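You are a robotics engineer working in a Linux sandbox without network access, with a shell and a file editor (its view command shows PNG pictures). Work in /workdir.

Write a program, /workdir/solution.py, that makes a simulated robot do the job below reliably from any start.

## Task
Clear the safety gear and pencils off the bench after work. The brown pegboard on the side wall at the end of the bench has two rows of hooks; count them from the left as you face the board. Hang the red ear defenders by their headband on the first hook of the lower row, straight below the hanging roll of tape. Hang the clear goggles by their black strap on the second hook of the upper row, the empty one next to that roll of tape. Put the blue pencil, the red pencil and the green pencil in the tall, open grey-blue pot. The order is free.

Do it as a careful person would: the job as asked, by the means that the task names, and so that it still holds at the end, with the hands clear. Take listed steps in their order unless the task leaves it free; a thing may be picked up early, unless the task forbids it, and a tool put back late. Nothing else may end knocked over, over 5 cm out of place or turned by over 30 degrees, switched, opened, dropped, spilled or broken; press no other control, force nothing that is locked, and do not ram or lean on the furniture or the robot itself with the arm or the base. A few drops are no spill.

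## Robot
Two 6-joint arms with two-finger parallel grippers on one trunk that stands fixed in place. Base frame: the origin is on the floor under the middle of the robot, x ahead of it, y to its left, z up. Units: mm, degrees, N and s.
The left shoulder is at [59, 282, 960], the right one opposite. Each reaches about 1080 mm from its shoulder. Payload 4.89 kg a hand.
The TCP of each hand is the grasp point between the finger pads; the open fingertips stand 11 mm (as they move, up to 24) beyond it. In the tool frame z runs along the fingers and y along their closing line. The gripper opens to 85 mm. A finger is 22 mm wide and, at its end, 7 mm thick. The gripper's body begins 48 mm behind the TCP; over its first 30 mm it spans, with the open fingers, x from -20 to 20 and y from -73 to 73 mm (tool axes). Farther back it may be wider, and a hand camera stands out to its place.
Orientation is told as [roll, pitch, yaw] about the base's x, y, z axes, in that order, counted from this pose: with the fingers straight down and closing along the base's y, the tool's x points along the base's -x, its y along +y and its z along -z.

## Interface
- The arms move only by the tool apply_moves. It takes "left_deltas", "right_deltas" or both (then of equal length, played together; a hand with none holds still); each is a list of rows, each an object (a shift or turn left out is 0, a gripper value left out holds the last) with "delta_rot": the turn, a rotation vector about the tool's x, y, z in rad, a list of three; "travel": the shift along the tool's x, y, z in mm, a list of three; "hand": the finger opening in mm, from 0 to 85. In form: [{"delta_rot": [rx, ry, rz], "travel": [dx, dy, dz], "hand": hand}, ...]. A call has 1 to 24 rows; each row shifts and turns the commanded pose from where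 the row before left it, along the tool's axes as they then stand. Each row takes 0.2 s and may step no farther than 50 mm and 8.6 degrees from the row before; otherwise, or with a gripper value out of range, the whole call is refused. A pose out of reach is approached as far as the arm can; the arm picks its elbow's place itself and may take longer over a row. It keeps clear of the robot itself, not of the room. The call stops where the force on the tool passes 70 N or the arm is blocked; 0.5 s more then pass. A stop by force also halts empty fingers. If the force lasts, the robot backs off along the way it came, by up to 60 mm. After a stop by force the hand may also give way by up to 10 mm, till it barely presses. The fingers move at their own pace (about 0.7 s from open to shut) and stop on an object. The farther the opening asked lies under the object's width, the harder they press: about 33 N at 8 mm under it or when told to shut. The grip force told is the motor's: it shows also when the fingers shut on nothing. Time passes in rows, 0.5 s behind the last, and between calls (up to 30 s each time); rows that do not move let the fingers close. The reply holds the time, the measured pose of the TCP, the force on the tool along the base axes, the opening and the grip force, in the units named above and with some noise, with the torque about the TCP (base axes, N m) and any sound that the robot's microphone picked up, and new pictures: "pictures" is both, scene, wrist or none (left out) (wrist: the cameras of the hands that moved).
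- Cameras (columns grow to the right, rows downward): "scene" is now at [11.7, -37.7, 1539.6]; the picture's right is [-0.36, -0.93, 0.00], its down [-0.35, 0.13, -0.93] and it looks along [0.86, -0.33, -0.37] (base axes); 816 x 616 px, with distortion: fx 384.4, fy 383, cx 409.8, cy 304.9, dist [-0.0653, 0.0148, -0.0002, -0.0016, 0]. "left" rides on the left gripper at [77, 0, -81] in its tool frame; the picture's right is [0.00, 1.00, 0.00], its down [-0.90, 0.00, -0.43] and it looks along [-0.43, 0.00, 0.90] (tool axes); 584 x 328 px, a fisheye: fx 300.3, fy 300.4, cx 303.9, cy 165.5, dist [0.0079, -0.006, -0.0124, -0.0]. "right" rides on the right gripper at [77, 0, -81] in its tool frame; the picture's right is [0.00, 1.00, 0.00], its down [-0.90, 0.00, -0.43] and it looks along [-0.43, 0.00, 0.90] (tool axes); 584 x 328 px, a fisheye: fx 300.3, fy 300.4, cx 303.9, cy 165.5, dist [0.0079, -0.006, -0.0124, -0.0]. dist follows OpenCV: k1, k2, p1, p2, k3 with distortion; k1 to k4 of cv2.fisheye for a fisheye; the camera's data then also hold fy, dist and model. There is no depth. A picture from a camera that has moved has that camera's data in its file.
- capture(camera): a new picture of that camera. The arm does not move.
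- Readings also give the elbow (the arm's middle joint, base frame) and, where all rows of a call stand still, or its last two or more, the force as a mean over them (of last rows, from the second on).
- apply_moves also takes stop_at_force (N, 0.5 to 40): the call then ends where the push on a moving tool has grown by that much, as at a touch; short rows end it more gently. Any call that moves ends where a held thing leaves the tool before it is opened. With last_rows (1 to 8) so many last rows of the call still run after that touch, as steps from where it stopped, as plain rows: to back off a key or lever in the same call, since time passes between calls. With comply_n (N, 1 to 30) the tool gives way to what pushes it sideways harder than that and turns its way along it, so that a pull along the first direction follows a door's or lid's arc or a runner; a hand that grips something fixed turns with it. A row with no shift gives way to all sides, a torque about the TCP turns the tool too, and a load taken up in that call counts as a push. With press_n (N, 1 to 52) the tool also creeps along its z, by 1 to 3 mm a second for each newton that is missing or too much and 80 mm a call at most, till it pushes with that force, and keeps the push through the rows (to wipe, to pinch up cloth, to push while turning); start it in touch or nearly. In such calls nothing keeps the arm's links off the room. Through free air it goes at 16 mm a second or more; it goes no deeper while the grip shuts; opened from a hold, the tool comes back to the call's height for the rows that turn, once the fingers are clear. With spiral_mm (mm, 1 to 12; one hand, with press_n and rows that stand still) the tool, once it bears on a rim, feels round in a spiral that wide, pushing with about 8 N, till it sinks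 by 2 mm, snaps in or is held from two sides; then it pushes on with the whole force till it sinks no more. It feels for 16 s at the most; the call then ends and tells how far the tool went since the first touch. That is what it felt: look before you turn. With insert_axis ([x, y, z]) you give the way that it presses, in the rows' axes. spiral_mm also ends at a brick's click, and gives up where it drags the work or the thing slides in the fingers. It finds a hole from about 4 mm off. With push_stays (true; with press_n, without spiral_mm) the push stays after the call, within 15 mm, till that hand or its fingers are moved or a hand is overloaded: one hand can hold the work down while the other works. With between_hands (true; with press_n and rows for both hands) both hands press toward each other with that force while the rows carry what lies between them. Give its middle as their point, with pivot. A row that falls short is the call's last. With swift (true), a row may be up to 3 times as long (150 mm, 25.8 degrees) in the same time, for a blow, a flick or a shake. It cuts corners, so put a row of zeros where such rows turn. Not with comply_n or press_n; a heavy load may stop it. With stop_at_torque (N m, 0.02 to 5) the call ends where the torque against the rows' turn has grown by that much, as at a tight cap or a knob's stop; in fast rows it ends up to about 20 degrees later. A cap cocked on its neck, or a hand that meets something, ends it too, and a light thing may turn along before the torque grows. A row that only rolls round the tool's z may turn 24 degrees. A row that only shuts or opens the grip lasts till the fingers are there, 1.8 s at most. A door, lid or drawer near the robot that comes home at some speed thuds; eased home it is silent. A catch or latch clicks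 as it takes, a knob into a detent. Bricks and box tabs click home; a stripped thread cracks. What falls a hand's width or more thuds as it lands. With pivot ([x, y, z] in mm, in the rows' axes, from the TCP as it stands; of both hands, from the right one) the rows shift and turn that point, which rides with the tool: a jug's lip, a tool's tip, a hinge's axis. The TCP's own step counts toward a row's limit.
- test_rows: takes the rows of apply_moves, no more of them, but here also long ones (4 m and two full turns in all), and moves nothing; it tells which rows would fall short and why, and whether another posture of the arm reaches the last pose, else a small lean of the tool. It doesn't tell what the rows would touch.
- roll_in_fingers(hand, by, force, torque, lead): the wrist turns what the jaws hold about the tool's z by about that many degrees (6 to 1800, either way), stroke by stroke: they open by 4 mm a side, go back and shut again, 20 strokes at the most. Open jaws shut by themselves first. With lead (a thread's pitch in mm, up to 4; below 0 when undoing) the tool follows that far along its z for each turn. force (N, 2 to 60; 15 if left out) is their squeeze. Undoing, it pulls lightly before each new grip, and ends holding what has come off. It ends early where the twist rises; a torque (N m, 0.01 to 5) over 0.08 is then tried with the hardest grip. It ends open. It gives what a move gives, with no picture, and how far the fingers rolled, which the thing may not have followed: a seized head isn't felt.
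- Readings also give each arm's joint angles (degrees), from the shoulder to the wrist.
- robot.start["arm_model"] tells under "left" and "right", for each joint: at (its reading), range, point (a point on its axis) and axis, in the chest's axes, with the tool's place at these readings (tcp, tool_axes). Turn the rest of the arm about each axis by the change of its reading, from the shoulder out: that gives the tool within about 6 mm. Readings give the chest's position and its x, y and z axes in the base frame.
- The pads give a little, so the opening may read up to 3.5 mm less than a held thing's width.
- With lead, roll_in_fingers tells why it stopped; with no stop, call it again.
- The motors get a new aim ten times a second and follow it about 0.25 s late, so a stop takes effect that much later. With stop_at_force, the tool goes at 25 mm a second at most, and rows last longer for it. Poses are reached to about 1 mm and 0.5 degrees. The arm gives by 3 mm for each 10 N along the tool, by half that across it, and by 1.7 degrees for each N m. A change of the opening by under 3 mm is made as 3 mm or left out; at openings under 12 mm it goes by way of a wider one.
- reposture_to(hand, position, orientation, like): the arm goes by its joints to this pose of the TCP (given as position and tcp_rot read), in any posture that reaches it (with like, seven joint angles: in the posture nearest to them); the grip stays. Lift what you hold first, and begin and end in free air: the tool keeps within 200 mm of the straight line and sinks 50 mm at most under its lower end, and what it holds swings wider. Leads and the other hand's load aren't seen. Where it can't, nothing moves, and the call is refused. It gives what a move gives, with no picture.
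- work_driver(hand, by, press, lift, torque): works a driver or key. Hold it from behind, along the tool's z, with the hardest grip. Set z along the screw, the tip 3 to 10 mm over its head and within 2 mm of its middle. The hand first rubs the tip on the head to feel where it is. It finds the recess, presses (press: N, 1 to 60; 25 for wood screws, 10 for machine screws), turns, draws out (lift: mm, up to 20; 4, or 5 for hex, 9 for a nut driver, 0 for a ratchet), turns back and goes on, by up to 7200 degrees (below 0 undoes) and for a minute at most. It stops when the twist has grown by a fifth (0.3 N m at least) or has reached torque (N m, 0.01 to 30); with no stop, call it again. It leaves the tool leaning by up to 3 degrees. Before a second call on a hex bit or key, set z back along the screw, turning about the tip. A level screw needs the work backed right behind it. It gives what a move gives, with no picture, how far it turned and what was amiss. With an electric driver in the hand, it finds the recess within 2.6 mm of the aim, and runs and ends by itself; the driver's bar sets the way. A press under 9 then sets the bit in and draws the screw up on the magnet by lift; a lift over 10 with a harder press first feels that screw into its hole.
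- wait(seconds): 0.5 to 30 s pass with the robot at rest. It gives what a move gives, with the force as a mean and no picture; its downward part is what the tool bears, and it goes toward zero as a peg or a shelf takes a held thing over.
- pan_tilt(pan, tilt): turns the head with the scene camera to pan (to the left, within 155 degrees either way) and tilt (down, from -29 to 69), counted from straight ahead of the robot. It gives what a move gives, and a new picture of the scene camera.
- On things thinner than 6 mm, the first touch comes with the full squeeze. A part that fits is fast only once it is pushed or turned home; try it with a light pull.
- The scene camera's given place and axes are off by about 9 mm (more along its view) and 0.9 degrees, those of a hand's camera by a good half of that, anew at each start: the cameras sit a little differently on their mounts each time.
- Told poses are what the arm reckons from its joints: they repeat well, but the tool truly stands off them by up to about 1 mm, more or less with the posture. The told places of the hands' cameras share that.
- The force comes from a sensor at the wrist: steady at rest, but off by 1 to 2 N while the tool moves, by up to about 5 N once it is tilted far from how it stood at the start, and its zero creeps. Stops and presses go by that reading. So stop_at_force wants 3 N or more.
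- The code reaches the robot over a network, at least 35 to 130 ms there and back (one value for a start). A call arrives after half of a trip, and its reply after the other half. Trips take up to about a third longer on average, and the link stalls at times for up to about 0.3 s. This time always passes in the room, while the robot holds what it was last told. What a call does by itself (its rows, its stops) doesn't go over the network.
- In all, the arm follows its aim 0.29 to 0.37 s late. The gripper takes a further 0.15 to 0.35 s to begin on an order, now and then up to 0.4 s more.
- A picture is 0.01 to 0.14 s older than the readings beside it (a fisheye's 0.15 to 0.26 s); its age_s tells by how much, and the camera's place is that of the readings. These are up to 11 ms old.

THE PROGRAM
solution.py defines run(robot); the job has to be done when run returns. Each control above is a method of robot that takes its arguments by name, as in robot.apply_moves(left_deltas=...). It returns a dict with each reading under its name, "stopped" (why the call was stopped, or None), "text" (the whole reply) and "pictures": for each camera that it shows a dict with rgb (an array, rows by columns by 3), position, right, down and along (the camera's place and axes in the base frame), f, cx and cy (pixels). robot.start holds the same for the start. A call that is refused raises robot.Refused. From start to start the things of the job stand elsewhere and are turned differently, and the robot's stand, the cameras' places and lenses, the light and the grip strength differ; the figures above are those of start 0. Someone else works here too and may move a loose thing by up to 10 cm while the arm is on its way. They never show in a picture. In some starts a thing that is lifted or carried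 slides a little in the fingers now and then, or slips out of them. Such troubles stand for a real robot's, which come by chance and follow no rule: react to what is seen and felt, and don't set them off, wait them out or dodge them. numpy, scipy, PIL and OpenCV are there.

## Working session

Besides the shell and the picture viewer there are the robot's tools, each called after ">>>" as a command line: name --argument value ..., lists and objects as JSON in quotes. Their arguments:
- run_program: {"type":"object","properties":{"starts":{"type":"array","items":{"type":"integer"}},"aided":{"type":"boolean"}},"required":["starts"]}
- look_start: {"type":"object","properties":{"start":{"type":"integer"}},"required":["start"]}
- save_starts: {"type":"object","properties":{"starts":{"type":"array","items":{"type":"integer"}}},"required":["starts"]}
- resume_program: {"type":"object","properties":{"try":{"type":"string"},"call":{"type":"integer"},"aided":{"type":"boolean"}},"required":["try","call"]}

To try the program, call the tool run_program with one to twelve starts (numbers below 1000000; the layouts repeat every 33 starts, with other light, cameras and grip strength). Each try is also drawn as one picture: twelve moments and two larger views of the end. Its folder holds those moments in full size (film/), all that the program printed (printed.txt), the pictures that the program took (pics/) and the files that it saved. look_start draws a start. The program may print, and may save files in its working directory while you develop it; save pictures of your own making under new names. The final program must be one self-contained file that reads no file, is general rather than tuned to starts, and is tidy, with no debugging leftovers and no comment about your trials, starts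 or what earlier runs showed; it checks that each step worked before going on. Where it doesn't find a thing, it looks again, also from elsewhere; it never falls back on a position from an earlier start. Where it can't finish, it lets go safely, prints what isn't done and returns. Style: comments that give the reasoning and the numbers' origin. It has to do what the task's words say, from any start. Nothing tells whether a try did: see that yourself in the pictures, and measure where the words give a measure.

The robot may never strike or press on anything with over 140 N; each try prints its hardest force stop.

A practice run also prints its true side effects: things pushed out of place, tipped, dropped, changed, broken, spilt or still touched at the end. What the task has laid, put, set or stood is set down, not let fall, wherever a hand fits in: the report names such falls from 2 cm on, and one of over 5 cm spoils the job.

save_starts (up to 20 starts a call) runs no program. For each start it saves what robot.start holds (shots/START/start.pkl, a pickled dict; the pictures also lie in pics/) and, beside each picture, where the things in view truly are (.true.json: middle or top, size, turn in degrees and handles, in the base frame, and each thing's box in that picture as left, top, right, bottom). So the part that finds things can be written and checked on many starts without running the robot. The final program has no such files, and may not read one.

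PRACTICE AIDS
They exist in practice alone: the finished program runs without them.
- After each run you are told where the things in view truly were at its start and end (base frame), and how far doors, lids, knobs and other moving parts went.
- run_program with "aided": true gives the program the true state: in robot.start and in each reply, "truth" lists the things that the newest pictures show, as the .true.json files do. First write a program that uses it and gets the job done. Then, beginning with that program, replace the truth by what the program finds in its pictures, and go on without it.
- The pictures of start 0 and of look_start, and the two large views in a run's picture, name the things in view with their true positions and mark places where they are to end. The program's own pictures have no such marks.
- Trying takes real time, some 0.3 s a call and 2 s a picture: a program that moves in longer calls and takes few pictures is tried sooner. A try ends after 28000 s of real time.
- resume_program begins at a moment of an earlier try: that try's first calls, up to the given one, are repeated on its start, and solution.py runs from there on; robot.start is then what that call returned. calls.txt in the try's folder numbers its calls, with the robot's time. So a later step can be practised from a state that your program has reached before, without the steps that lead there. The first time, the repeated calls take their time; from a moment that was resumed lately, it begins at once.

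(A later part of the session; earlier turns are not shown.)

```bash
cd /workdir && sed -n 860,1260p solution.py
```

```text
    def held_fit(self, view, tool, held):
        """Where it now sits in the tool frame, from the other hand's view: it may have turned
        about the pads' closing line. The two arms' poses may disagree by a few mm."""
        top, foot = self.ends(held)
        pinch = Pose(top - (top[0] / (foot - top)[0]) * (foot - top), np.eye(3))
        line = np.linspace(pinch.p, foot, 24)[4:-3]
        paint = self.paint(view)

        def turned(angle):
            return pinch * Pose(0 * Z, turn(Y, angle)) * pinch.inverse()

        def score(angle, offset):
            at = view.project((tool * turned(angle))(line))
            side = normals_of(at[-1] - at[0])
            middle, left, right = (sample(paint, at + (offset + d) * side) for d in (0, -7, 7))
            return (np.clip(middle - np.maximum(left, right), -0.1, 0.4) * view.sees(at)).mean()

        best = max(grid(np.arange(-70, 70.1, 1), np.arange(-5, 6)), key=lambda v: score(*v) - 1e-3 * abs(v[1]))
        if score(*best) < 0.12:
            raise Failed("the pencil is not seen in the hand")
        return turned(best[0]) * held

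    def stands_in(self, pot, view):
        """Whether the view shows its paint inside the pot's mouth. It shows 500 square mm of it,
        or as little as 60 from behind another pencil; without it there is none."""
        mouth = pot.pose(np.array([(pot.RADIUS - 7) * heading(a) + pot.HEIGHT * Z for a in range(0, 360, 15)]))
        inside = cv2.fillConvexPoly(np.zeros_like(view.open), view.project(mouth).astype(np.int32), 1) * view.open
        pixel = np.linalg.norm(mouth.mean(0) - view.pose.p) / view.K[0, 0]
        paint = self.paint(view)
        if not inside.any():
            return False
        area = ((paint - max(np.median(paint[inside > 0]), 0) > 0.25) & (inside > 0)).sum() * pixel ** 2
        return area > 40


# ---------------------------------------------------------------- arms

class Arm:
    """One arm: its kinematics in the posture it starts in (elbow up), its readings and its moves."""

    # From arm_model: upper arm, forearm, the wrist's offsets to the side and ahead, wrist to TCP.
    UPPER, FORE, SIDE, AHEAD, HAND = 425.0, 392.2, 133.5, 100.0, 242.0
    # Joint ranges with a margin. The elbow stays off its full stretch and the fifth joint off the
    # straight wrist; beyond 145 degrees the gripper would fold against the forearm.
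    LIMITS = np.array([(-100, 100), (-85, 100), (14, 155), (-58, 265), (18, 145), (-170, 170)])

    def __init__(self, robot, side):
        self.robot, self.side, self.mount = robot, side, np.zeros(6)
        self.base = np.add(robot.start["chest position"], robot.start["arm_model"][side]["point"][0])
        self.mirror = np.diag([1, -np.sign(self.base[1]), 1])    # the left arm mirrors the right
        # Its place of rest: out of the other arm's way, over the floor in front of the bench.
        self.home = Pose(self.mirror @ [380, -430, 1250], DOWN)
        self.read(robot.start)

    def read(self, reply):
        told = {key[len(self.side) + 1:]: value for key, value in reply.items() if key.startswith(self.side)}
        self.pose = Pose(told["position"],
                         Rotation.from_euler("xyz", told["tcp_rot"], degrees=True).as_matrix() @ DOWN)
        self.joints, self.opening = np.delete(told["joint angles"], 2), told["grip_width"]

    def forward(self, q):
        """The tool's pose, and the places of the elbow, the three wrist joints and the TCP."""
        wrist = turn(Y, q[1] + q[2] - q[3])
        R = wrist @ turn(X, 90 - q[4]) @ DOWN @ turn(Z, q[5])
        links = [self.UPPER * turn(Y, q[1]) @ Z, self.FORE * turn(Y, q[1] + q[2]) @ Z, self.SIDE * Y,
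                 self.AHEAD * wrist @ X, self.HAND * R @ Z]
        frame = self.mirror @ turn(Z, q[0])
        chain = self.base + np.cumsum(links, 0) @ frame.T
        return Pose(chain[-1], frame @ R @ self.mirror), chain

    def solve(self, pose):
        """The joint angles for a tool pose; None where it is out of reach."""
        R = self.mirror @ pose.R @ self.mirror
        wrist = self.mirror @ (pose.p - self.base) - self.HAND * R[:, 2]
        if np.hypot(*wrist[:2]) < 2 * self.SIDE:
            return None
        swing = np.arctan2(wrist[1], wrist[0]) - np.arcsin(self.SIDE / np.hypot(*wrist[:2]))
        back = turn(Z, -np.degrees(swing))
        R, wrist = back @ R, back @ wrist
        pitch = np.arctan2(-R[0, 2], -R[2, 2])
        ahead = heading(0, -np.degrees(pitch))
        out, _, up = wrist - self.AHEAD * ahead
        elbow = np.arccos(np.clip((out ** 2 + up ** 2 - self.UPPER ** 2 - self.FORE ** 2)
                                  / (2 * self.UPPER * self.FORE), -1, 1))
        shoulder = np.arctan2(out, up) - np.arctan2(self.FORE * np.sin(elbow),
                                                    self.UPPER + self.FORE * np.cos(elbow))
        q = np.degrees([swing, shoulder, elbow, shoulder + elbow - pitch, np.arccos(np.clip(R[1, 2], -1, 1)),
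                        np.arctan2(ahead @ R[:, 1], -ahead @ R[:, 0])])
        q[3] = (q[3] + 75) % 360 - 75
        return q if (np.clip(q, *self.LIMITS.T) == q).all() else None

    def balls(self, q):
        """Centres and radii of balls that cover the links up to the wrist; sizes from pictures."""
        elbow, first, second, third, _ = self.forward(q)[1]
        centres = np.vstack([np.linspace(self.base, elbow, 8), np.linspace(elbow, first, 9)[1:-1],
                             np.linspace(first, second, 4), np.linspace(second, third, 3)[1:]])
        return centres, np.repeat([75.0, 55.0, 66.0], [8, 7, 6])

    def strain(self, poses):
        """For a short straight move through these poses: 0 well inside the joints' limits, 1 at a
        limit, infinite beyond one. The spare 15 degrees leave room for later corrections."""
        joints = [self.solve(pose) for pose in poses]
        if any(q is None for q in joints) or np.ptp(joints, axis=0).max() > 120:
            return np.inf
        spare = np.minimum(joints - self.LIMITS[:, 0], self.LIMITS[:, 1] - joints).min()
        return max(0.0, 1 - spare / 15) ** 2

    def play(self, rows, **options):
        try:
            reply = self.robot.apply_moves(**{self.side + "_deltas": rows}, **options)
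        except self.robot.Refused as refusal:
            raise Failed(f"a move of the {self.side} arm was refused: {refusal}") from refusal
        self.read(reply)
        return reply

    def follow(self, poses, step=35.0, touch=None):
        """Goes through the poses in straight lines, step mm a row. With touch (N) it ends at a
        push that hard and returns True; any other stop is a failure."""
        dense = [self.pose]
        for pose in poses:
            start, (distance, angle) = dense[-1], dense[-1].gap(pose)
            count = int(max(distance / step, angle / min(7.0, step / 3))) + 1
            dense += [start.toward(pose, (i + 1) / count) for i in range(count)]
        for first in range(1, len(dense), 22):
            part = [self.pose] + dense[first:first + 22]
            rows = [dict(travel=(a.R.T @ (b.p - a.p)).tolist(),
                         delta_rot=Rotation.from_matrix(a.R.T @ b.R).as_rotvec().tolist())
                    for a, b in zip(part, part[1:])]
            # Two still rows let the arm, which runs 0.35 s late, arrive before it is read.
            stopped = self.play(rows + [{}, {}], **({"stop_at_force": touch} if touch else {}))["stopped"]
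            if stopped:
                if touch and "force" in stopped:
                    return True
                raise Failed(f"the {self.side} arm was stopped: {stopped}")
            if np.any(np.greater(self.pose.gap(part[-1]), (8, 3))):
                raise Failed(f"the {self.side} arm fell short")
        return False

    def grip(self, opening):
        self.play([dict(hand=float(opening)), {}, {}])

    def look(self):
        """A picture with the arm at rest; it is up to 0.26 s older than the readings."""
        picture = self.play([{}], pictures="wrist")["pictures"][self.side]
        return View(picture, self.mount, self.pose, self.opening)


# ---------------------------------------------------------------- keeping clear

class Room:
    """What an arm has to keep clear of: bench, pegboard, what stands about, and the other arm."""

    BOARD_ZONE = 100.0    # the hooks, what hangs on them and the ledge under them stand out this far
    CLEAR = 25.0          # the gap kept in free travel; the arm cuts corners and the map is rough

    def __init__(self, arms, things):
        self.arms, self.things = arms, things
        self.bench, self.front = 0.0, 0.0    # the height of the bench's top, the x of its front edge
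        self.board, self.fixed = None, np.empty((0, 3))

    def other(self, arm):
        return self.arms[arm is self.arms[0]]

    def obstacles(self, arm, but=None, alone=False):
        """A tree of the points on all that stands about, but for one thing; and on the other arm,
        unless that will have made way."""
        parts = [self.fixed] + [t.pose(t.points) for t in self.things if t is not but and t.pose is not None]
        if not alone:
            other = self.other(arm)
            parts += [ball(*b) for b in zip(*other.balls(other.joints))]
            parts += [other.pose(ball(-back * Z, [100, 75, 50])) for back in (20, 90, 160)]
        return cKDTree(np.vstack(parts))

    def gap(self, tree, arm, pose, opening, load=None):
        """The least distance, up to 40 mm, from hand, links and load (points in the tool frame)
        to the obstacles; minus infinity where the pose is out of reach."""
        q = arm.solve(pose)
        if q is None:
            return -np.inf
        centres, radii = arm.balls(q)
        gaps = [hand_gap(tree.data[tree.query_ball_point(pose(-110 * Z), 200)], pose, opening),
                (tree.query(centres, distance_upper_bound=120)[0] - radii).min()]
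        if load is not None:
            points = pose(load)
            gaps += [tree.query(points, distance_upper_bound=40)[0].min(),
                     (cKDTree(points).query(centres)[0] - radii).min()]
        return min(gaps)

    def board_gap(self, arm, pose):
        """How far the links stay off the zone before the pegboard. The link that comes nearest
        does so with a flat end, 12 mm inside its ball."""
        q = arm.solve(pose)
        if q is None:
            return -np.inf
        centres, radii = arm.balls(q)
        return (-self.board.inverse()(centres)[:, 1] - radii).min() - self.BOARD_ZONE + 12

    def free_gap(self, tree, arm, pose, load):
        """Like gap, with the bench's top and the zone before the pegboard counted too."""
        points = pose(np.vstack([box_corners(hand_boxes(arm.opening))] + ([] if load is None else [load])))
        gaps = [self.gap(tree, arm, pose, arm.opening, load), points[:, 2].min() - self.bench]
        if self.board is not None:
            gaps += [-self.board.inverse()(points)[:, 1].max() - self.BOARD_ZONE, self.board_gap(arm, pose)]
        return min(gaps)

    def way(self, arm, goal, carried=None, load=None):
        """Tool poses along a clear way to the goal. It is straight in the joints, so that it stays
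        within their ranges; where that is not clear it rises at its ends or bends in the middle."""
        tree = self.obstacles(arm, carried)
        end, end_gap = arm.solve(goal), self.free_gap(tree, arm, goal, load)
        if end is None or end_gap < 0:
            raise Failed(f"the {arm.side} arm has no room at its goal")
        start = np.clip(arm.joints, *(arm.LIMITS + [0.5, -0.5]).T)
        here = arm.forward(start)[0]
        need = min(self.CLEAR, self.free_gap(tree, arm, here, load) - 3, end_gap - 3)
        middle = arm.forward((start + end) / 2)[0]
        bends = grid([0, -130], [0, -130, 130], [0, 130, 260])
        for rise, bend, sink in sorted(itertools.product((0, 70, 160), bends, (0, 70, 160)),
                                       key=lambda v: v[0] + np.linalg.norm(v[1]) + v[2]):
            vias = [pose.shifted(by) for pose, by in ((here, rise * Z), (middle, bend), (goal, sink * Z)) if by.any()]
            joints = [start] + [arm.solve(via) for via in vias] + [end]
            if any(q is None for q in joints):
                continue
            # A step of 3 degrees moves the hand by 45 mm at the most, less than its own thickness.
            poses = [arm.forward(q)[0] for a, b in zip(joints, joints[1:])
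                     for q in np.linspace(a, b, int(np.abs(b - a).max() / 3) + 2)[1:]]
            if all(self.free_gap(tree, arm, pose, load) >= need for pose in poses[:-1]):
                return poses[:-1] + [goal]
        raise Failed(f"the {arm.side} arm has no clear way")

    def travel(self, arm, goal, carried=None, load=None):
        arm.follow(self.way(arm, goal, carried, load), 45 if carried is None else 30)


# ---------------------------------------------------------------- the job

def tightness(gap):
    """The cost of passing this close; the hand's and the map's errors add up to about 4 mm."""
    return np.inf if gap < 4 else (max(0.0, 15 - gap) / 7) ** 2


def cheapest(options, what):
    """The option, a tuple that begins with its cost, that costs least."""
    best = min(options, key=lambda option: option[0], default=[np.inf])
    if best[0] == np.inf:
        raise Failed(f"no clear way {what}")
    return best


class Job:
    TRIES = 5
    HALVES = np.arange(460, -90, -90), np.arange(-500, -40, 90)    # camera places along the bench
    BOARD_EYES = (380, -390, 1480), (450, -400, 1560), (520, -420, 1490)    # to see all the pegboard
    EMPTY = 2.5    # shut on nothing the fingers read 0; on the thinnest thing, the strap, 4.5
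    # The loop's way onto its hook, as (added yaw, lift, out): before the board, before the tip,
    # over the seat, and on it. A lift of 32 clears the tip by 16, less where the loop curves down.
    HANG_WAY = (15, 32, 200), (4, 32, 125), (0, 32, Hook.SEAT), (0, 0, Hook.SEAT)

    def __init__(self, robot):
        self.arms = self.right, self.left = Arm(robot, "right"), Arm(robot, "left")
        # The lower row's first hook has two prongs, the upper row's second has one.
        self.hooks = {ear_defenders(): Hook((-10.5, 10.5)), goggles(): Hook((0,))}
        self.pot, self.pencils = Pot(), [Pencil(colour) for colour in ("blue", "red", "green")]
        self.room = Room(self.arms, [*self.hooks, self.pot, *self.pencils])
        self.todo = [*self.hooks, *self.pencils]
        self.tried = {thing: [] for thing in self.todo}    # the grips that each was reached for with
        self.holding = None    # arm, thing and the tool's pose at the grip, while a thing is held

    # ---- looking

    def park(self, arm):
        if arm.pose.gap(arm.home)[0] > 10:
            self.room.travel(arm, arm.home)

    def looks(self, arm, opening, cameras):
        """Yields views from those of the cameras (eye, along, top) that the arm can get to."""
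        if abs(arm.opening - opening) > 3:
            arm.grip(opening)
        for camera in cameras:
            try:
                way = self.room.way(arm, aim_camera(*camera))
            except Failed:
                continue
            arm.follow(way, 45)
            yield arm.look()

    def views(self, arm, opening, cameras):
        views = list(self.looks(arm, opening, cameras))
        if len(views) < 2:
            raise Failed(f"the {arm.side} arm finds too few places to look from")
        return views

    def nearer_arm(self, place):
        """The arm on that side of the bench, with the other one parked."""
        arm = self.right if place[1] < -60 else self.left
        self.park(self.room.other(arm))
        return arm

    def sweep(self, ys, x=490, pitch=-52):
        """Views of the bench from 450 mm over it, and the corners of the part that they show.
        Their zigzag gives level edges parallax too."""
        views = self.views(self.nearer_arm([x, np.mean(ys)]), 0, [
            ([x, y, 1300] + 35 * (-1) ** i * heading(0, pitch + 90), heading(0, pitch), -X) for i, y in enumerate(ys)])
        return views, (520, min(ys) - 175), (980, max(ys) + 130)

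    def find(self, thing, views, low, high):
        """Searches the views for a thing. Pencils seen in or over the pot do not lie on the bench."""
        if thing in self.pencils and self.pot.pose is not None:
            for view in views:
                view.hide(self.pot.pose(self.pot.points * [1.2, 1.2, 1.25]))
        return thing.find(views, self.room.bench, low, high)

    def find_nearby(self, thing):
        """Searches round the thing's last place; it may have been moved by 100 mm."""
        if thing.pose is None:
            return False
        middle = thing.pose(thing.points.mean(0))
        views, _, _ = self.sweep(middle[1] + np.array([-120, -40, 40, 120]))
        return self.find(thing, views, middle[:2] - 230, middle[:2] + 230)

    def find_anywhere(self, thing):
        """Searches the whole bench, then once more from steeper views that see behind things."""
        thing.pose = None
        return any(self.find(thing, *self.sweep(ys, *where)) for where in ((), (620, -72)) for ys in self.HALVES)

    def survey(self):
        room = self.room
        for arm in self.arms:
            arm.mount = calibrate(self.views(arm, 85, [(arm.mirror @ eye, heading(0, -85), -X)
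                                                       for eye in ([600, -240, 1250], [560, -420, 1250])]))
        halves = [self.sweep(ys) for ys in self.HALVES]
        points = np.vstack([stereo_points(views) for views, _, _ in halves])
        room.bench = bench_height(points)
        room.front = np.percentile(points[np.abs(points[:, 2] - room.bench) < 4, 0], 5)
        for thing in room.things:
            # The gear is likelier at the pegboard's end of the bench, the rest in its middle.
            if not any(self.find(thing, *half) for half in halves[::-1 if thing in self.hooks else 1]):
                self.find_anywhere(thing)
        room.fixed = standing_obstacles(points, room.bench,
                                        [t.pose(t.points) for t in room.things if t.pose is not None])
        # The map includes the pot if that was not found; a search for it must then go everywhere.
        for thing in self.pencils + [self.pot] * (self.pot.pose is not None):
            thing.others = cKDTree(room.fixed)

    def board_cameras(self, middle):
        """Places 250 mm round a point before the board, far enough apart to give its depth. For
        the squarer ones the hand is rolled, or the wrist would fold too far."""
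        into = self.room.board.R[:, 1]
        square = np.degrees(np.arctan2(into[1], into[0]))
        return [(middle - 250 * heading(square + a, e), heading(square + a, e + 6), top)
                for a, e, top in ((21, 10, -Z), (36, 24, -Z), (10, 40, X - Z), (1, 24, X - Z), (11, -4, X - Z))]

    def find_hooks(self):
        """Finds the hooks still wanted from the roll of tape, then measures them from close by.
        If that fails it looks again from higher up, then from farther along the wall."""
        self.park(self.left)
        for aside in np.array([(0, 0, 0), (-20, -20, 60), (60, 20, -20)]):
            try:
                far = self.views(self.right, 85, [(eye + aside, heading(-55, 10), -Z) for eye in self.BOARD_EYES])
                board = find_board(far)
                tape, self.room.board = find_tape(far, board), board
                # Straight below the tape, and the next to its right; the tape's middle is 40 mm under its row.
                windows = ((-15, 0, -280), (15, 0, -90)), ((90, 0, 15), (270, 0, 60))
                for hook, (low, high) in zip(self.hooks.values(), windows):
                    if hook.pose is None:
                        self.measure_hook(hook, far, tape + low, tape + high)
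            except Failed as failure:
                print("pegboard:", failure)
            if all(hook.pose is not None for hook in self.hooks.values()):
                return

    def measure_hook(self, hook, far, low, high):
        """In the near views the hook scores 0.33 to 0.5, the bare board under 0.2. The window
        is wide enough that a match one prong off loses to the right one."""
        rough, _ = hook.search(far, self.room.board, low, high, 3)
        near = self.views(self.right, 85, self.board_cameras(rough(-40 * Y)))
        middle = self.room.board.inverse()(rough.p)
        pose, score = hook.search(near, self.room.board, middle - [28, 12, 28], middle + [28, 12, 28], 2)
        if score > 0.25:
            hook.pose = pose

    def watch_pot(self, watcher, azimuth):
        """A view in which the free hand's camera has found the pot. It looks square to the plane
        in which the other hand, pointing along the azimuth, brings a pencil."""
        foot, side = self.pot.pose.p, -watcher.mirror[1, 1]
        eyes = [foot + distance * heading(azimuth + side * off) + 330 * Z
                for off in (85, 100, 70, 115) for distance in (340, 400)]
        for view in itertools.islice(self.looks(watcher, 85, [(e, foot + 200 * Z - e, -Z) for e in eyes]), 3):
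            if self.pot.refit([view]):
                return view
        self.pot.pose = None
        raise Failed("the pot is not seen")

    def in_place(self, things):
        """Those of the things that are seen on their hooks or in the pot, in up to three views."""
        seen = []
        for gear, hook in self.hooks.items():
            if gear in things and hook.pose is not None:
                self.park(self.left)
                views = self.looks(self.right, 85, self.board_cameras(hook.pose([0, -100, -40])))
```

```bash
cd /workdir && sed -n 1260,1645p solution.py
```

```text
                views = self.looks(self.right, 85, self.board_cameras(hook.pose([0, -100, -40])))
                if any(gear.hangs_on(hook, view) for view in itertools.islice(views, 3)):
                    gear.pose = gear.hanging(hook)
                    seen.append(gear)
        pencils = [p for p in self.pencils if p in things]
        if pencils and self.pot.pose is not None:
            rim = self.pot.pose(Pot.HEIGHT * Z)
            eyes = [rim - 260 * heading(a, -e) for e in (50, 38) for a in (0, -25, 25)]
            for view in itertools.islice(self.looks(self.nearer_arm(rim), 85, [(e, rim - e, -X) for e in eyes]), 3):
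                if self.pot.refit([view]):
                    for pencil in [p for p in pencils if p not in seen and p.stands_in(self.pot, view)]:
                        pencil.pose = None
                        seen.append(pencil)
                if all(p in seen for p in pencils):
                    break
        return seen

    # ---- planning

    def way_in(self, thing, tool, back):
        """The tool that far back on its way to a thing: along the fingers, or to a pencil plumb."""
        return tool.backed(back) if thing in self.hooks else tool.shifted(back * Z)

    def reach_cost(self, tree, arm, thing, grip, opening, allowance=0.0):
        """How near to the joints' limits and to the neighbours the way to this grip is."""
        poses = [self.way_in(thing, thing.pose * grip, back) for back in (0, 25, 70, 140)]
        cost = arm.strain(poses) + abs(poses[0].p - arm.base)[1] / 400
        if cost == np.inf:
            return cost
        return cost + tightness(allowance + min(hand_gap(thing.body, grip, opening),
                                                *(self.room.gap(tree, arm, pose, opening) for pose in poses)))

    def at_hook(self, gear, held, swing, stage):
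        """The tool pose for a stage of HANG_WAY. Lifting brings the inner finger up to the hook,
        so the loop is also shifted toward the fingers' side, by a third as much."""
        hook, (yaw, lift, out) = self.hooks[gear], self.HANG_WAY[stage]
        tool = gear.hanging(hook, swing + yaw * Z, lift, out) * held.inverse()
        return tool.shifted(-np.sign(held.inverse().p[1]) * lift / 3 * hook.pose.R[:, 0])

    def hang_plan(self, gear, held, *start):
        """(cost, swing), from the tool pose start if given. Held a little askew on the hook, mostly
        in yaw, the loop spares the wrist its fold and keeps the forearm off the board; let go, it
        swings straight by itself."""
        hook, arm, best = self.hooks[gear], self.right, (np.inf, None)
        others = np.vstack([hook.points()] + [g.pose(g.points) for g in self.hooks if g not in self.todo])
        swings = grid([-12, -6, 0, 6, 12], [-10, 0, 10], np.arange(-8, 26, 4))
        costs = ((swings / [6, 8, 15]) ** 2).sum(1)
        for cost, swing in zip(np.sort(costs), swings[costs.argsort()]):
            if cost >= best[0]:
                break
            poses = [self.at_hook(gear, held, swing, stage) for stage in range(4)]
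            cost += arm.strain([*start, *poses, poses[3].backed(55)])
            if cost < best[0]:
                to_board = -(hook.pose.inverse() * gear.hanging(hook, swing))(gear.points)[:, 1].max()
                cost += tightness(min(hand_gap(others, poses[2], gear.thickness), hand_gap(others, poses[3], 28),
                                      to_board + 6)) + tightness(self.room.board_gap(arm, poses[3]))
            if cost < best[0]:
                best = cost, swing
        return best

    def grip_plan(self, thing):
        """(cost, arm, grip in the thing's frame, opening) of the best grip; cost inf if none.
        Each earlier try makes its place dearer, and its lean more so, lest a failure repeat."""
        best = np.inf, None, None, None
        if thing.pose is None or thing in self.hooks and self.hooks[thing].pose is None:
            return best
        for arm in [self.right] if thing in self.hooks else self.arms:
            tree = self.room.obstacles(arm, thing, alone=True)
            for grip, opening, cost in sorted(thing.grips(), key=lambda option: option[2]):
                cost += sum(0.5 + 0.5 * (angle < 4) for apart, angle in map(grip.gap, self.tried[thing]) if apart < 12)
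                if cost < best[0]:
                    cost += self.reach_cost(tree, arm, thing, grip, opening)
                if cost < best[0] and thing in self.hooks:
                    cost += self.hang_plan(thing, grip.inverse())[0]
                if cost < best[0]:
                    best = cost, arm, grip, opening
        return best

    def rake_plan(self, pencil):
        """(cost, arm, tool pose in the pencil's frame, shift) of a push after which it can be gripped.

        It mostly swings about its farther end, but may roll along as a whole: then, too, it should
        meet nothing. The map's noise swells the machines by 10 to 20 mm, so the fingers, which feel
        their way, may go 7 mm nearer, and 13 if nothing else will do.
        """
        trees = {arm: self.room.obstacles(arm, pencil, alone=True) for arm in self.arms}
        lying, best = pencil.pose, (np.inf,)
        for at, way, length in itertools.product((15, 55, 120, 150), (Y, -Y), (25, 35, 45, 55, 70)):
            pencil.pose = pencil.pushed(at, length * way)
            swung, after = pencil.pose(pencil.points), self.grip_plan(pencil)[0]
            pencil.pose, shift = lying, length * lying.R @ way
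            swung, rolled = swung[np.abs(pencil.points[:, 0] - at) < 60], lying(pencil.points) + shift
            if rolled[:, 0].min() < self.room.front or trees[self.left].query(swung)[0].min() < 6:
                continue
            after += 6 * (trees[self.left].query(rolled)[0].min() < 6) + length / 50
            for nearer, (rake, cost), (arm, tree) in itertools.product((7, 13), pencil.rakes(at, way), trees.items()):
                cost += after + nearer - 7
                if cost < best[0]:
                    cost += tightness(nearer + self.room.gap(tree, arm, (lying * rake).shifted(shift), 0))
                if cost < best[0]:
                    cost += self.reach_cost(tree, arm, pencil, rake, 0, nearer)
                if cost < best[0]:
                    best = cost, arm, rake, shift
        return cheapest([best], f"to the {pencil.name}")

    def lift_plan(self, arm, thing, held):
        """The level shift, mostly none, that takes a gripped thing from under any overhang."""
        tree, load = self.room.obstacles(arm, thing), held(thing.points)

        def merit(shift):
            gap = self.room.gap(tree, arm, arm.pose.shifted(shift), arm.opening, load)
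            return min(gap, 8) - np.linalg.norm(shift) / 15

        return max((r * heading(a) for r in (0, 15, 30, 45) for a in range(0, 360, 30)), key=merit)

    def pot_plan(self, arm, pencil, held, avoid=()):
        """(cost, azimuth of the hand at the pot). Those in avoid have been blocked before."""
        tree, options = self.room.obstacles(arm, pencil), []
        for off in range(-75, 76, 15):
            azimuth = (50 + off) * arm.mirror[1, 1]
            poses = [self.at_pot(pencil, held, azimuth, height) for height in (180, 90, Pot.FLOOR)]
            # The fingers are meant to pass the rim closely; only the rest of the room counts here.
            gap = min(self.room.gap(tree, arm, pose.shifted(25 * Z), 20) for pose in poses)
            options.append((arm.strain(poses) + tightness(gap) + (off / 60) ** 2
                            + sum(5 * (abs(azimuth - a) < 20) for a in avoid), azimuth))
        return cheapest(options, "into the pot")

    def at_pot(self, pencil, held, azimuth, height):
        """The tool pose with the pencil's foot at this height over the pot's foot.

        The pencil goes in tilted by 18 degrees, nearly as it will lean, so that it hardly falls
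        when let go. Its foot passes the rim in the middle. Each has its own lane, 12 mm apart.
        """
        lane = (12, -12, 0)[sum(p not in self.todo for p in self.pencils) % 3]
        foot = (self.pot.pose.p + height * Z + lane * heading(azimuth + 90)
                - np.interp(height, [Pot.FLOOR, 180], [22, 0]) * heading(azimuth))
        return pencil.upright(held, foot, azimuth, 18)

    # ---- handling

    def reach(self, arm, thing, grip, opening):
        """Brings the fingers to the grip, looking at the thing twice on the way. At a pencil they
        go on till they feel the bench. Returns how much higher than meant they ended."""
        self.park(self.room.other(arm))
        arm.grip(opening)
        self.room.travel(arm, self.way_in(thing, thing.pose * grip, 140))
        # From afar its place is known to 12 mm, from the first look on to 5; more is a move.
        for back, leeway in ((55, (18, 10)), (8, (10, 7))):
            known = thing.pose * grip
            if not thing.refit([arm.look()]) or np.any(np.greater((thing.pose * grip).gap(known), leeway)):
                raise Failed("not where it was last seen")
            if arm.follow([self.way_in(thing, thing.pose * grip, back)], 8, touch=4):
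                raise Failed(f"something is in the way to the {thing.name}")
        tool = thing.pose * grip
        if arm.follow([self.way_in(thing, tool, 0 if thing in self.hooks else -7)], 1.5, touch=3):
            arm.follow([arm.pose.shifted(0.6 * Z)])
        return arm.pose.p[2] - tool.p[2]

    def pick(self, thing):
        """Grips the thing and lifts it; returns the arm and the thing's pose in the tool frame."""
        _, arm, grip, opening = cheapest([self.grip_plan(thing)], f"to the {thing.name}")
        self.tried[thing].append(grip)
        if self.reach(arm, thing, grip, opening) > 4.5:
            raise Failed(f"a finger has come down on something at the {thing.name}")
        arm.grip(0)
        if not self.EMPTY < arm.opening < 14:
            raise Failed(f"the grip has missed the {thing.name}")
        held = arm.pose.inverse() * thing.pose
        shift = self.lift_plan(arm, thing, held)
        if shift.any():
            arm.follow([arm.pose.shifted(shift + 2 * Z)], 4, touch=8)
            thing.pose = arm.pose * held
        self.holding = arm, thing, arm.pose
        arm.follow([arm.pose.shifted(20 * Z), arm.pose.shifted(90 * Z)], 10)
        return arm, held

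    def draw_out(self, pencil):
        """Draws a pencil away from a neighbour that leaves the hand no room; the gripper's body
        needs 66 mm to each side."""
        _, arm, rake, shift = self.rake_plan(pencil)
        self.reach(arm, pencil, rake, 0)
        arm.follow([arm.pose.shifted(shift - 1.5 * Z)], 4, touch=12)    # sinking keeps it in touch
        arm.follow([arm.pose.shifted(120 * Z)], 20)
        if not self.find_nearby(pencil):
            raise Failed(f"the {pencil.name} is lost from view")

    def let_go(self, arm, opening):
        if arm.opening < self.EMPTY:
            raise Failed("the hand is empty")
        arm.grip(opening)
        self.holding = None

    def hang(self, gear):
        hook = self.hooks[gear]
        if hook.pose is None:
            self.find_hooks()
        if hook.pose is None:
            raise Failed("its hook is not seen")
        arm, held = self.pick(gear)
        width = arm.opening

        def hold():
            """The loop may slide between the pads at any time; if it swings far, it prises them
            apart. Against the pegboard, even in shadow, the right fit has a contrast of 0.35."""
            fitted, contrast = gear.held_fit(arm.look(), held)
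            if abs(arm.opening - width) > 3 or contrast < 0.22:
                raise Failed("the loop is not seen in the hand as it was gripped")
            return fitted

        # Dark machines behind the loop can mislead the fit, so over the bench only a sharp one is
        # believed, and the way is kept clear for both poses.
        fitted, contrast = gear.held_fit(arm.look(), held)
        if abs(arm.opening - width) > 3:
            raise Failed("the loop has slipped in the fingers")
        load = np.vstack([held(gear.points), fitted(gear.points)])
        held = fitted if contrast > 0.5 else held
        _, swing = cheapest([self.hang_plan(gear, held)], "to the hook")
        self.room.travel(arm, self.at_hook(gear, held, swing, 0), gear, load)
        for stage in (1, 2):
            held = hold()
            _, swing = cheapest([self.hang_plan(gear, held, arm.pose)], "to the hook")
            goal = self.at_hook(gear, held, swing, stage)
            if arm.follow([goal], 8, touch=6):
                # Within 15 mm of its place the loop is over the stem, and has only met the board.
                if stage == 1 or arm.pose.gap(goal)[0] > 15:
                    hook.pose = None
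                    raise Failed("the loop has met something on its way over the hook")
                arm.follow([arm.pose.backed(3)])
        into = hook.pose.R[:, 1]
        for _ in range(2):
            held, over = hold(), arm.pose
            drop = gear.hanging(hook)(gear.apex) - (over * held)(gear.apex)
            seat = over.shifted(drop - (drop @ into) * into)
            borne = (arm.follow([seat.shifted(10 * Z)], 5, touch=4)
                     or arm.follow([seat.shifted(-14 * Z)], 1.5, touch=4))
            if borne and arm.pose.p[2] < seat.p[2] + 10:
                break
            # Borne too high it sits on the hook's tip, not borne it is before the hook: go farther in.
            arm.follow([over], 8, touch=6)
            arm.follow([over.shifted(10 * into)], 3, touch=6)
        else:
            hook.pose = None
            raise Failed("the hook is not felt under the loop")
        self.let_go(arm, 28)
        arm.follow([arm.pose.backed(55)], 6, touch=8)
        arm.follow([self.at_hook(gear, held, swing, 0)], 20, touch=8)

    def stand(self, pencil):
        if self.pot.pose is None and not self.find_anywhere(self.pot):
            raise Failed("the pot cannot be found")
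        for _ in range(3):
            if self.grip_plan(pencil)[0] == np.inf:
                self.draw_out(pencil)
        arm, held = self.pick(pencil)
        watcher, blocked = self.room.other(arm), []
        for _ in range(4):
            _, azimuth = self.pot_plan(arm, pencil, held, blocked)
            self.room.travel(arm, self.at_pot(pencil, held, azimuth, 200), pencil, held(pencil.points))
            place = self.pot.pose
            view = self.watch_pot(watcher, azimuth)
            if self.pot.pose.gap(place)[0] > Pot.SLACK:
                continue
            held, place = pencil.held_fit(view, arm.pose, held), self.pot.pose
            arm.follow([self.at_pot(pencil, held, azimuth, 180)], 15)
            over = arm.pose
            felt = (arm.follow([self.at_pot(pencil, held, azimuth, 30)], 8, touch=4)
                    or arm.follow([self.at_pot(pencil, held, azimuth, -10)], 2, touch=3))
            foot = arm.pose(pencil.ends(held)[1]) - place.p
            if not felt or foot[2] > Pot.FLOOR + 15:
                blocked.append(azimuth)
            # The bench feels like the pot's floor, so the pot must still be seen in its place.
            elif self.pot.refit([watcher.look()]) and self.pot.pose.gap(place)[0] < Pot.SLACK:
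                break
            arm.follow([over], 15)
        else:
            raise Failed("the pencil does not reach the pot's floor")
        self.let_go(arm, 20)
        arm.follow([arm.pose.shifted(50 * Z - 40 * heading(azimuth))], 12, touch=6)

    def back_off(self, arm):
        """Leaves the bench upward, and the pegboard by drawing back, a held loop lifted off first."""
        board, loaded = self.room.board, self.holding and self.holding[0] is arm
        if board is not None and board.inverse()(arm.pose.p)[1] > -150:
            if loaded:
                arm.follow([arm.pose.shifted(25 * Z)], 8, touch=8)
            arm.follow([Pose(arm.pose.p - 130 * board.R[:, 1], turn(Z, 15) @ arm.pose.R)], 10, touch=8)
        elif arm.pose.p[2] < self.room.bench + 100 and not loaded:
            if self.EMPTY < arm.opening < 16:
                arm.grip(20)
            arm.follow([arm.pose.backed(40), arm.pose.backed(40).shifted(90 * Z)], 15)
        elif self.pot.pose is not None and np.linalg.norm(arm.pose.p - self.pot.pose(Pot.HEIGHT * Z)) < 110:
            arm.follow([arm.pose.shifted(170 * Z)], 15)

    def lay_back(self):
        """Lays a held thing back where it was taken from, and gets both hands into free air."""
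        for arm in self.arms:
            arm.play([{}] * 3)    # fingers that have lost their load need a moment to shut
            self.back_off(arm)
        if self.holding and self.holding[0].opening > self.EMPTY:
            arm, thing, tool = self.holding
            if np.linalg.norm((arm.pose.p - tool.p)[:2]) > 10:
                self.park(self.room.other(arm))
                self.room.travel(arm, tool.shifted(90 * Z), thing, (tool.inverse() * thing.pose)(thing.points))
            arm.follow([tool.shifted(-8 * Z)], 4, touch=6)
            self.let_go(arm, 26)
            self.back_off(arm)
        self.holding = None

    def recover(self):
        """Makes ready for a new try. If that fails too, the hands draw toward the robot's front,
        where there is room, feeling their way, and it is tried again."""
        for _ in range(3):
            try:
                return self.lay_back()
            except Failed as failure:
                print("recovering:", failure)
            for arm in self.arms:
                way = arm.home.p - arm.pose.p
                arm.follow([arm.pose.shifted(way * 80 / max(80, np.linalg.norm(way)))], 10, touch=8)
        raise Failed("the hands cannot be got clear")

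    def set_down(self):
        """The last resort: a thing still held goes straight down onto the bench, if it is over it."""
        if self.holding:
            arm = self.holding[0]
            below = arm.pose.shifted((self.room.bench - arm.pose.p[2]) * Z)
            if arm.pose.p[0] > self.room.front and arm.follow([below], 8, touch=4):
                self.let_go(arm, 26)
                arm.follow([arm.pose.backed(60)], 10, touch=8)

    # ---- the whole job

    def clear_away(self, thing, known):
        """Puts a thing in its place and sees it there. known: it lies where it was last found."""
        for _ in range(self.TRIES):
            try:
                if not known and not self.find_nearby(thing):
                    if self.in_place([thing]):
                        return True
                    if not self.find_anywhere(thing):
                        print(f"{thing.name}: not found")
                        return False
                (self.hang if thing in self.hooks else self.stand)(thing)
                if self.in_place([thing]):
                    return True
                print(f"{thing.name}: not seen in its place")
            except Failed as failure:
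                print(f"{thing.name}: {failure}")
                self.recover()
            known = False
        return False

    def work(self):
        self.survey()
        self.find_hooks()
        goods = list(self.todo)
        for first_round in (True, False):
            waiting = list(self.todo)
            while waiting:
                # The one with the most room first, as taking it makes room for its neighbours. The
                # bulky gear has a head start, and the lower hook one over the upper.
                waiting.sort(key=lambda t: self.grip_plan(t)[0] + (0, 1, 4, 4, 4)[goods.index(t)])
                thing = waiting.pop(0)
                if self.clear_away(thing, first_round and thing.pose is not None):
                    self.todo.remove(thing)
            # A later placing may have disturbed an earlier one.
            seen = self.in_place(goods)
            self.todo = [thing for thing in goods if thing not in seen]
            if not self.todo:
                break
        for arm in self.arms:
            self.park(arm)


def run(robot):
    job = Job(robot)
    for step in (job.work, job.set_down):
        try:
            step()
        except Failed as failure:
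            print("Stopped:", failure)
    print("Not done: " + ", ".join(thing.name for thing in job.todo) if job.todo else "All done.")
```

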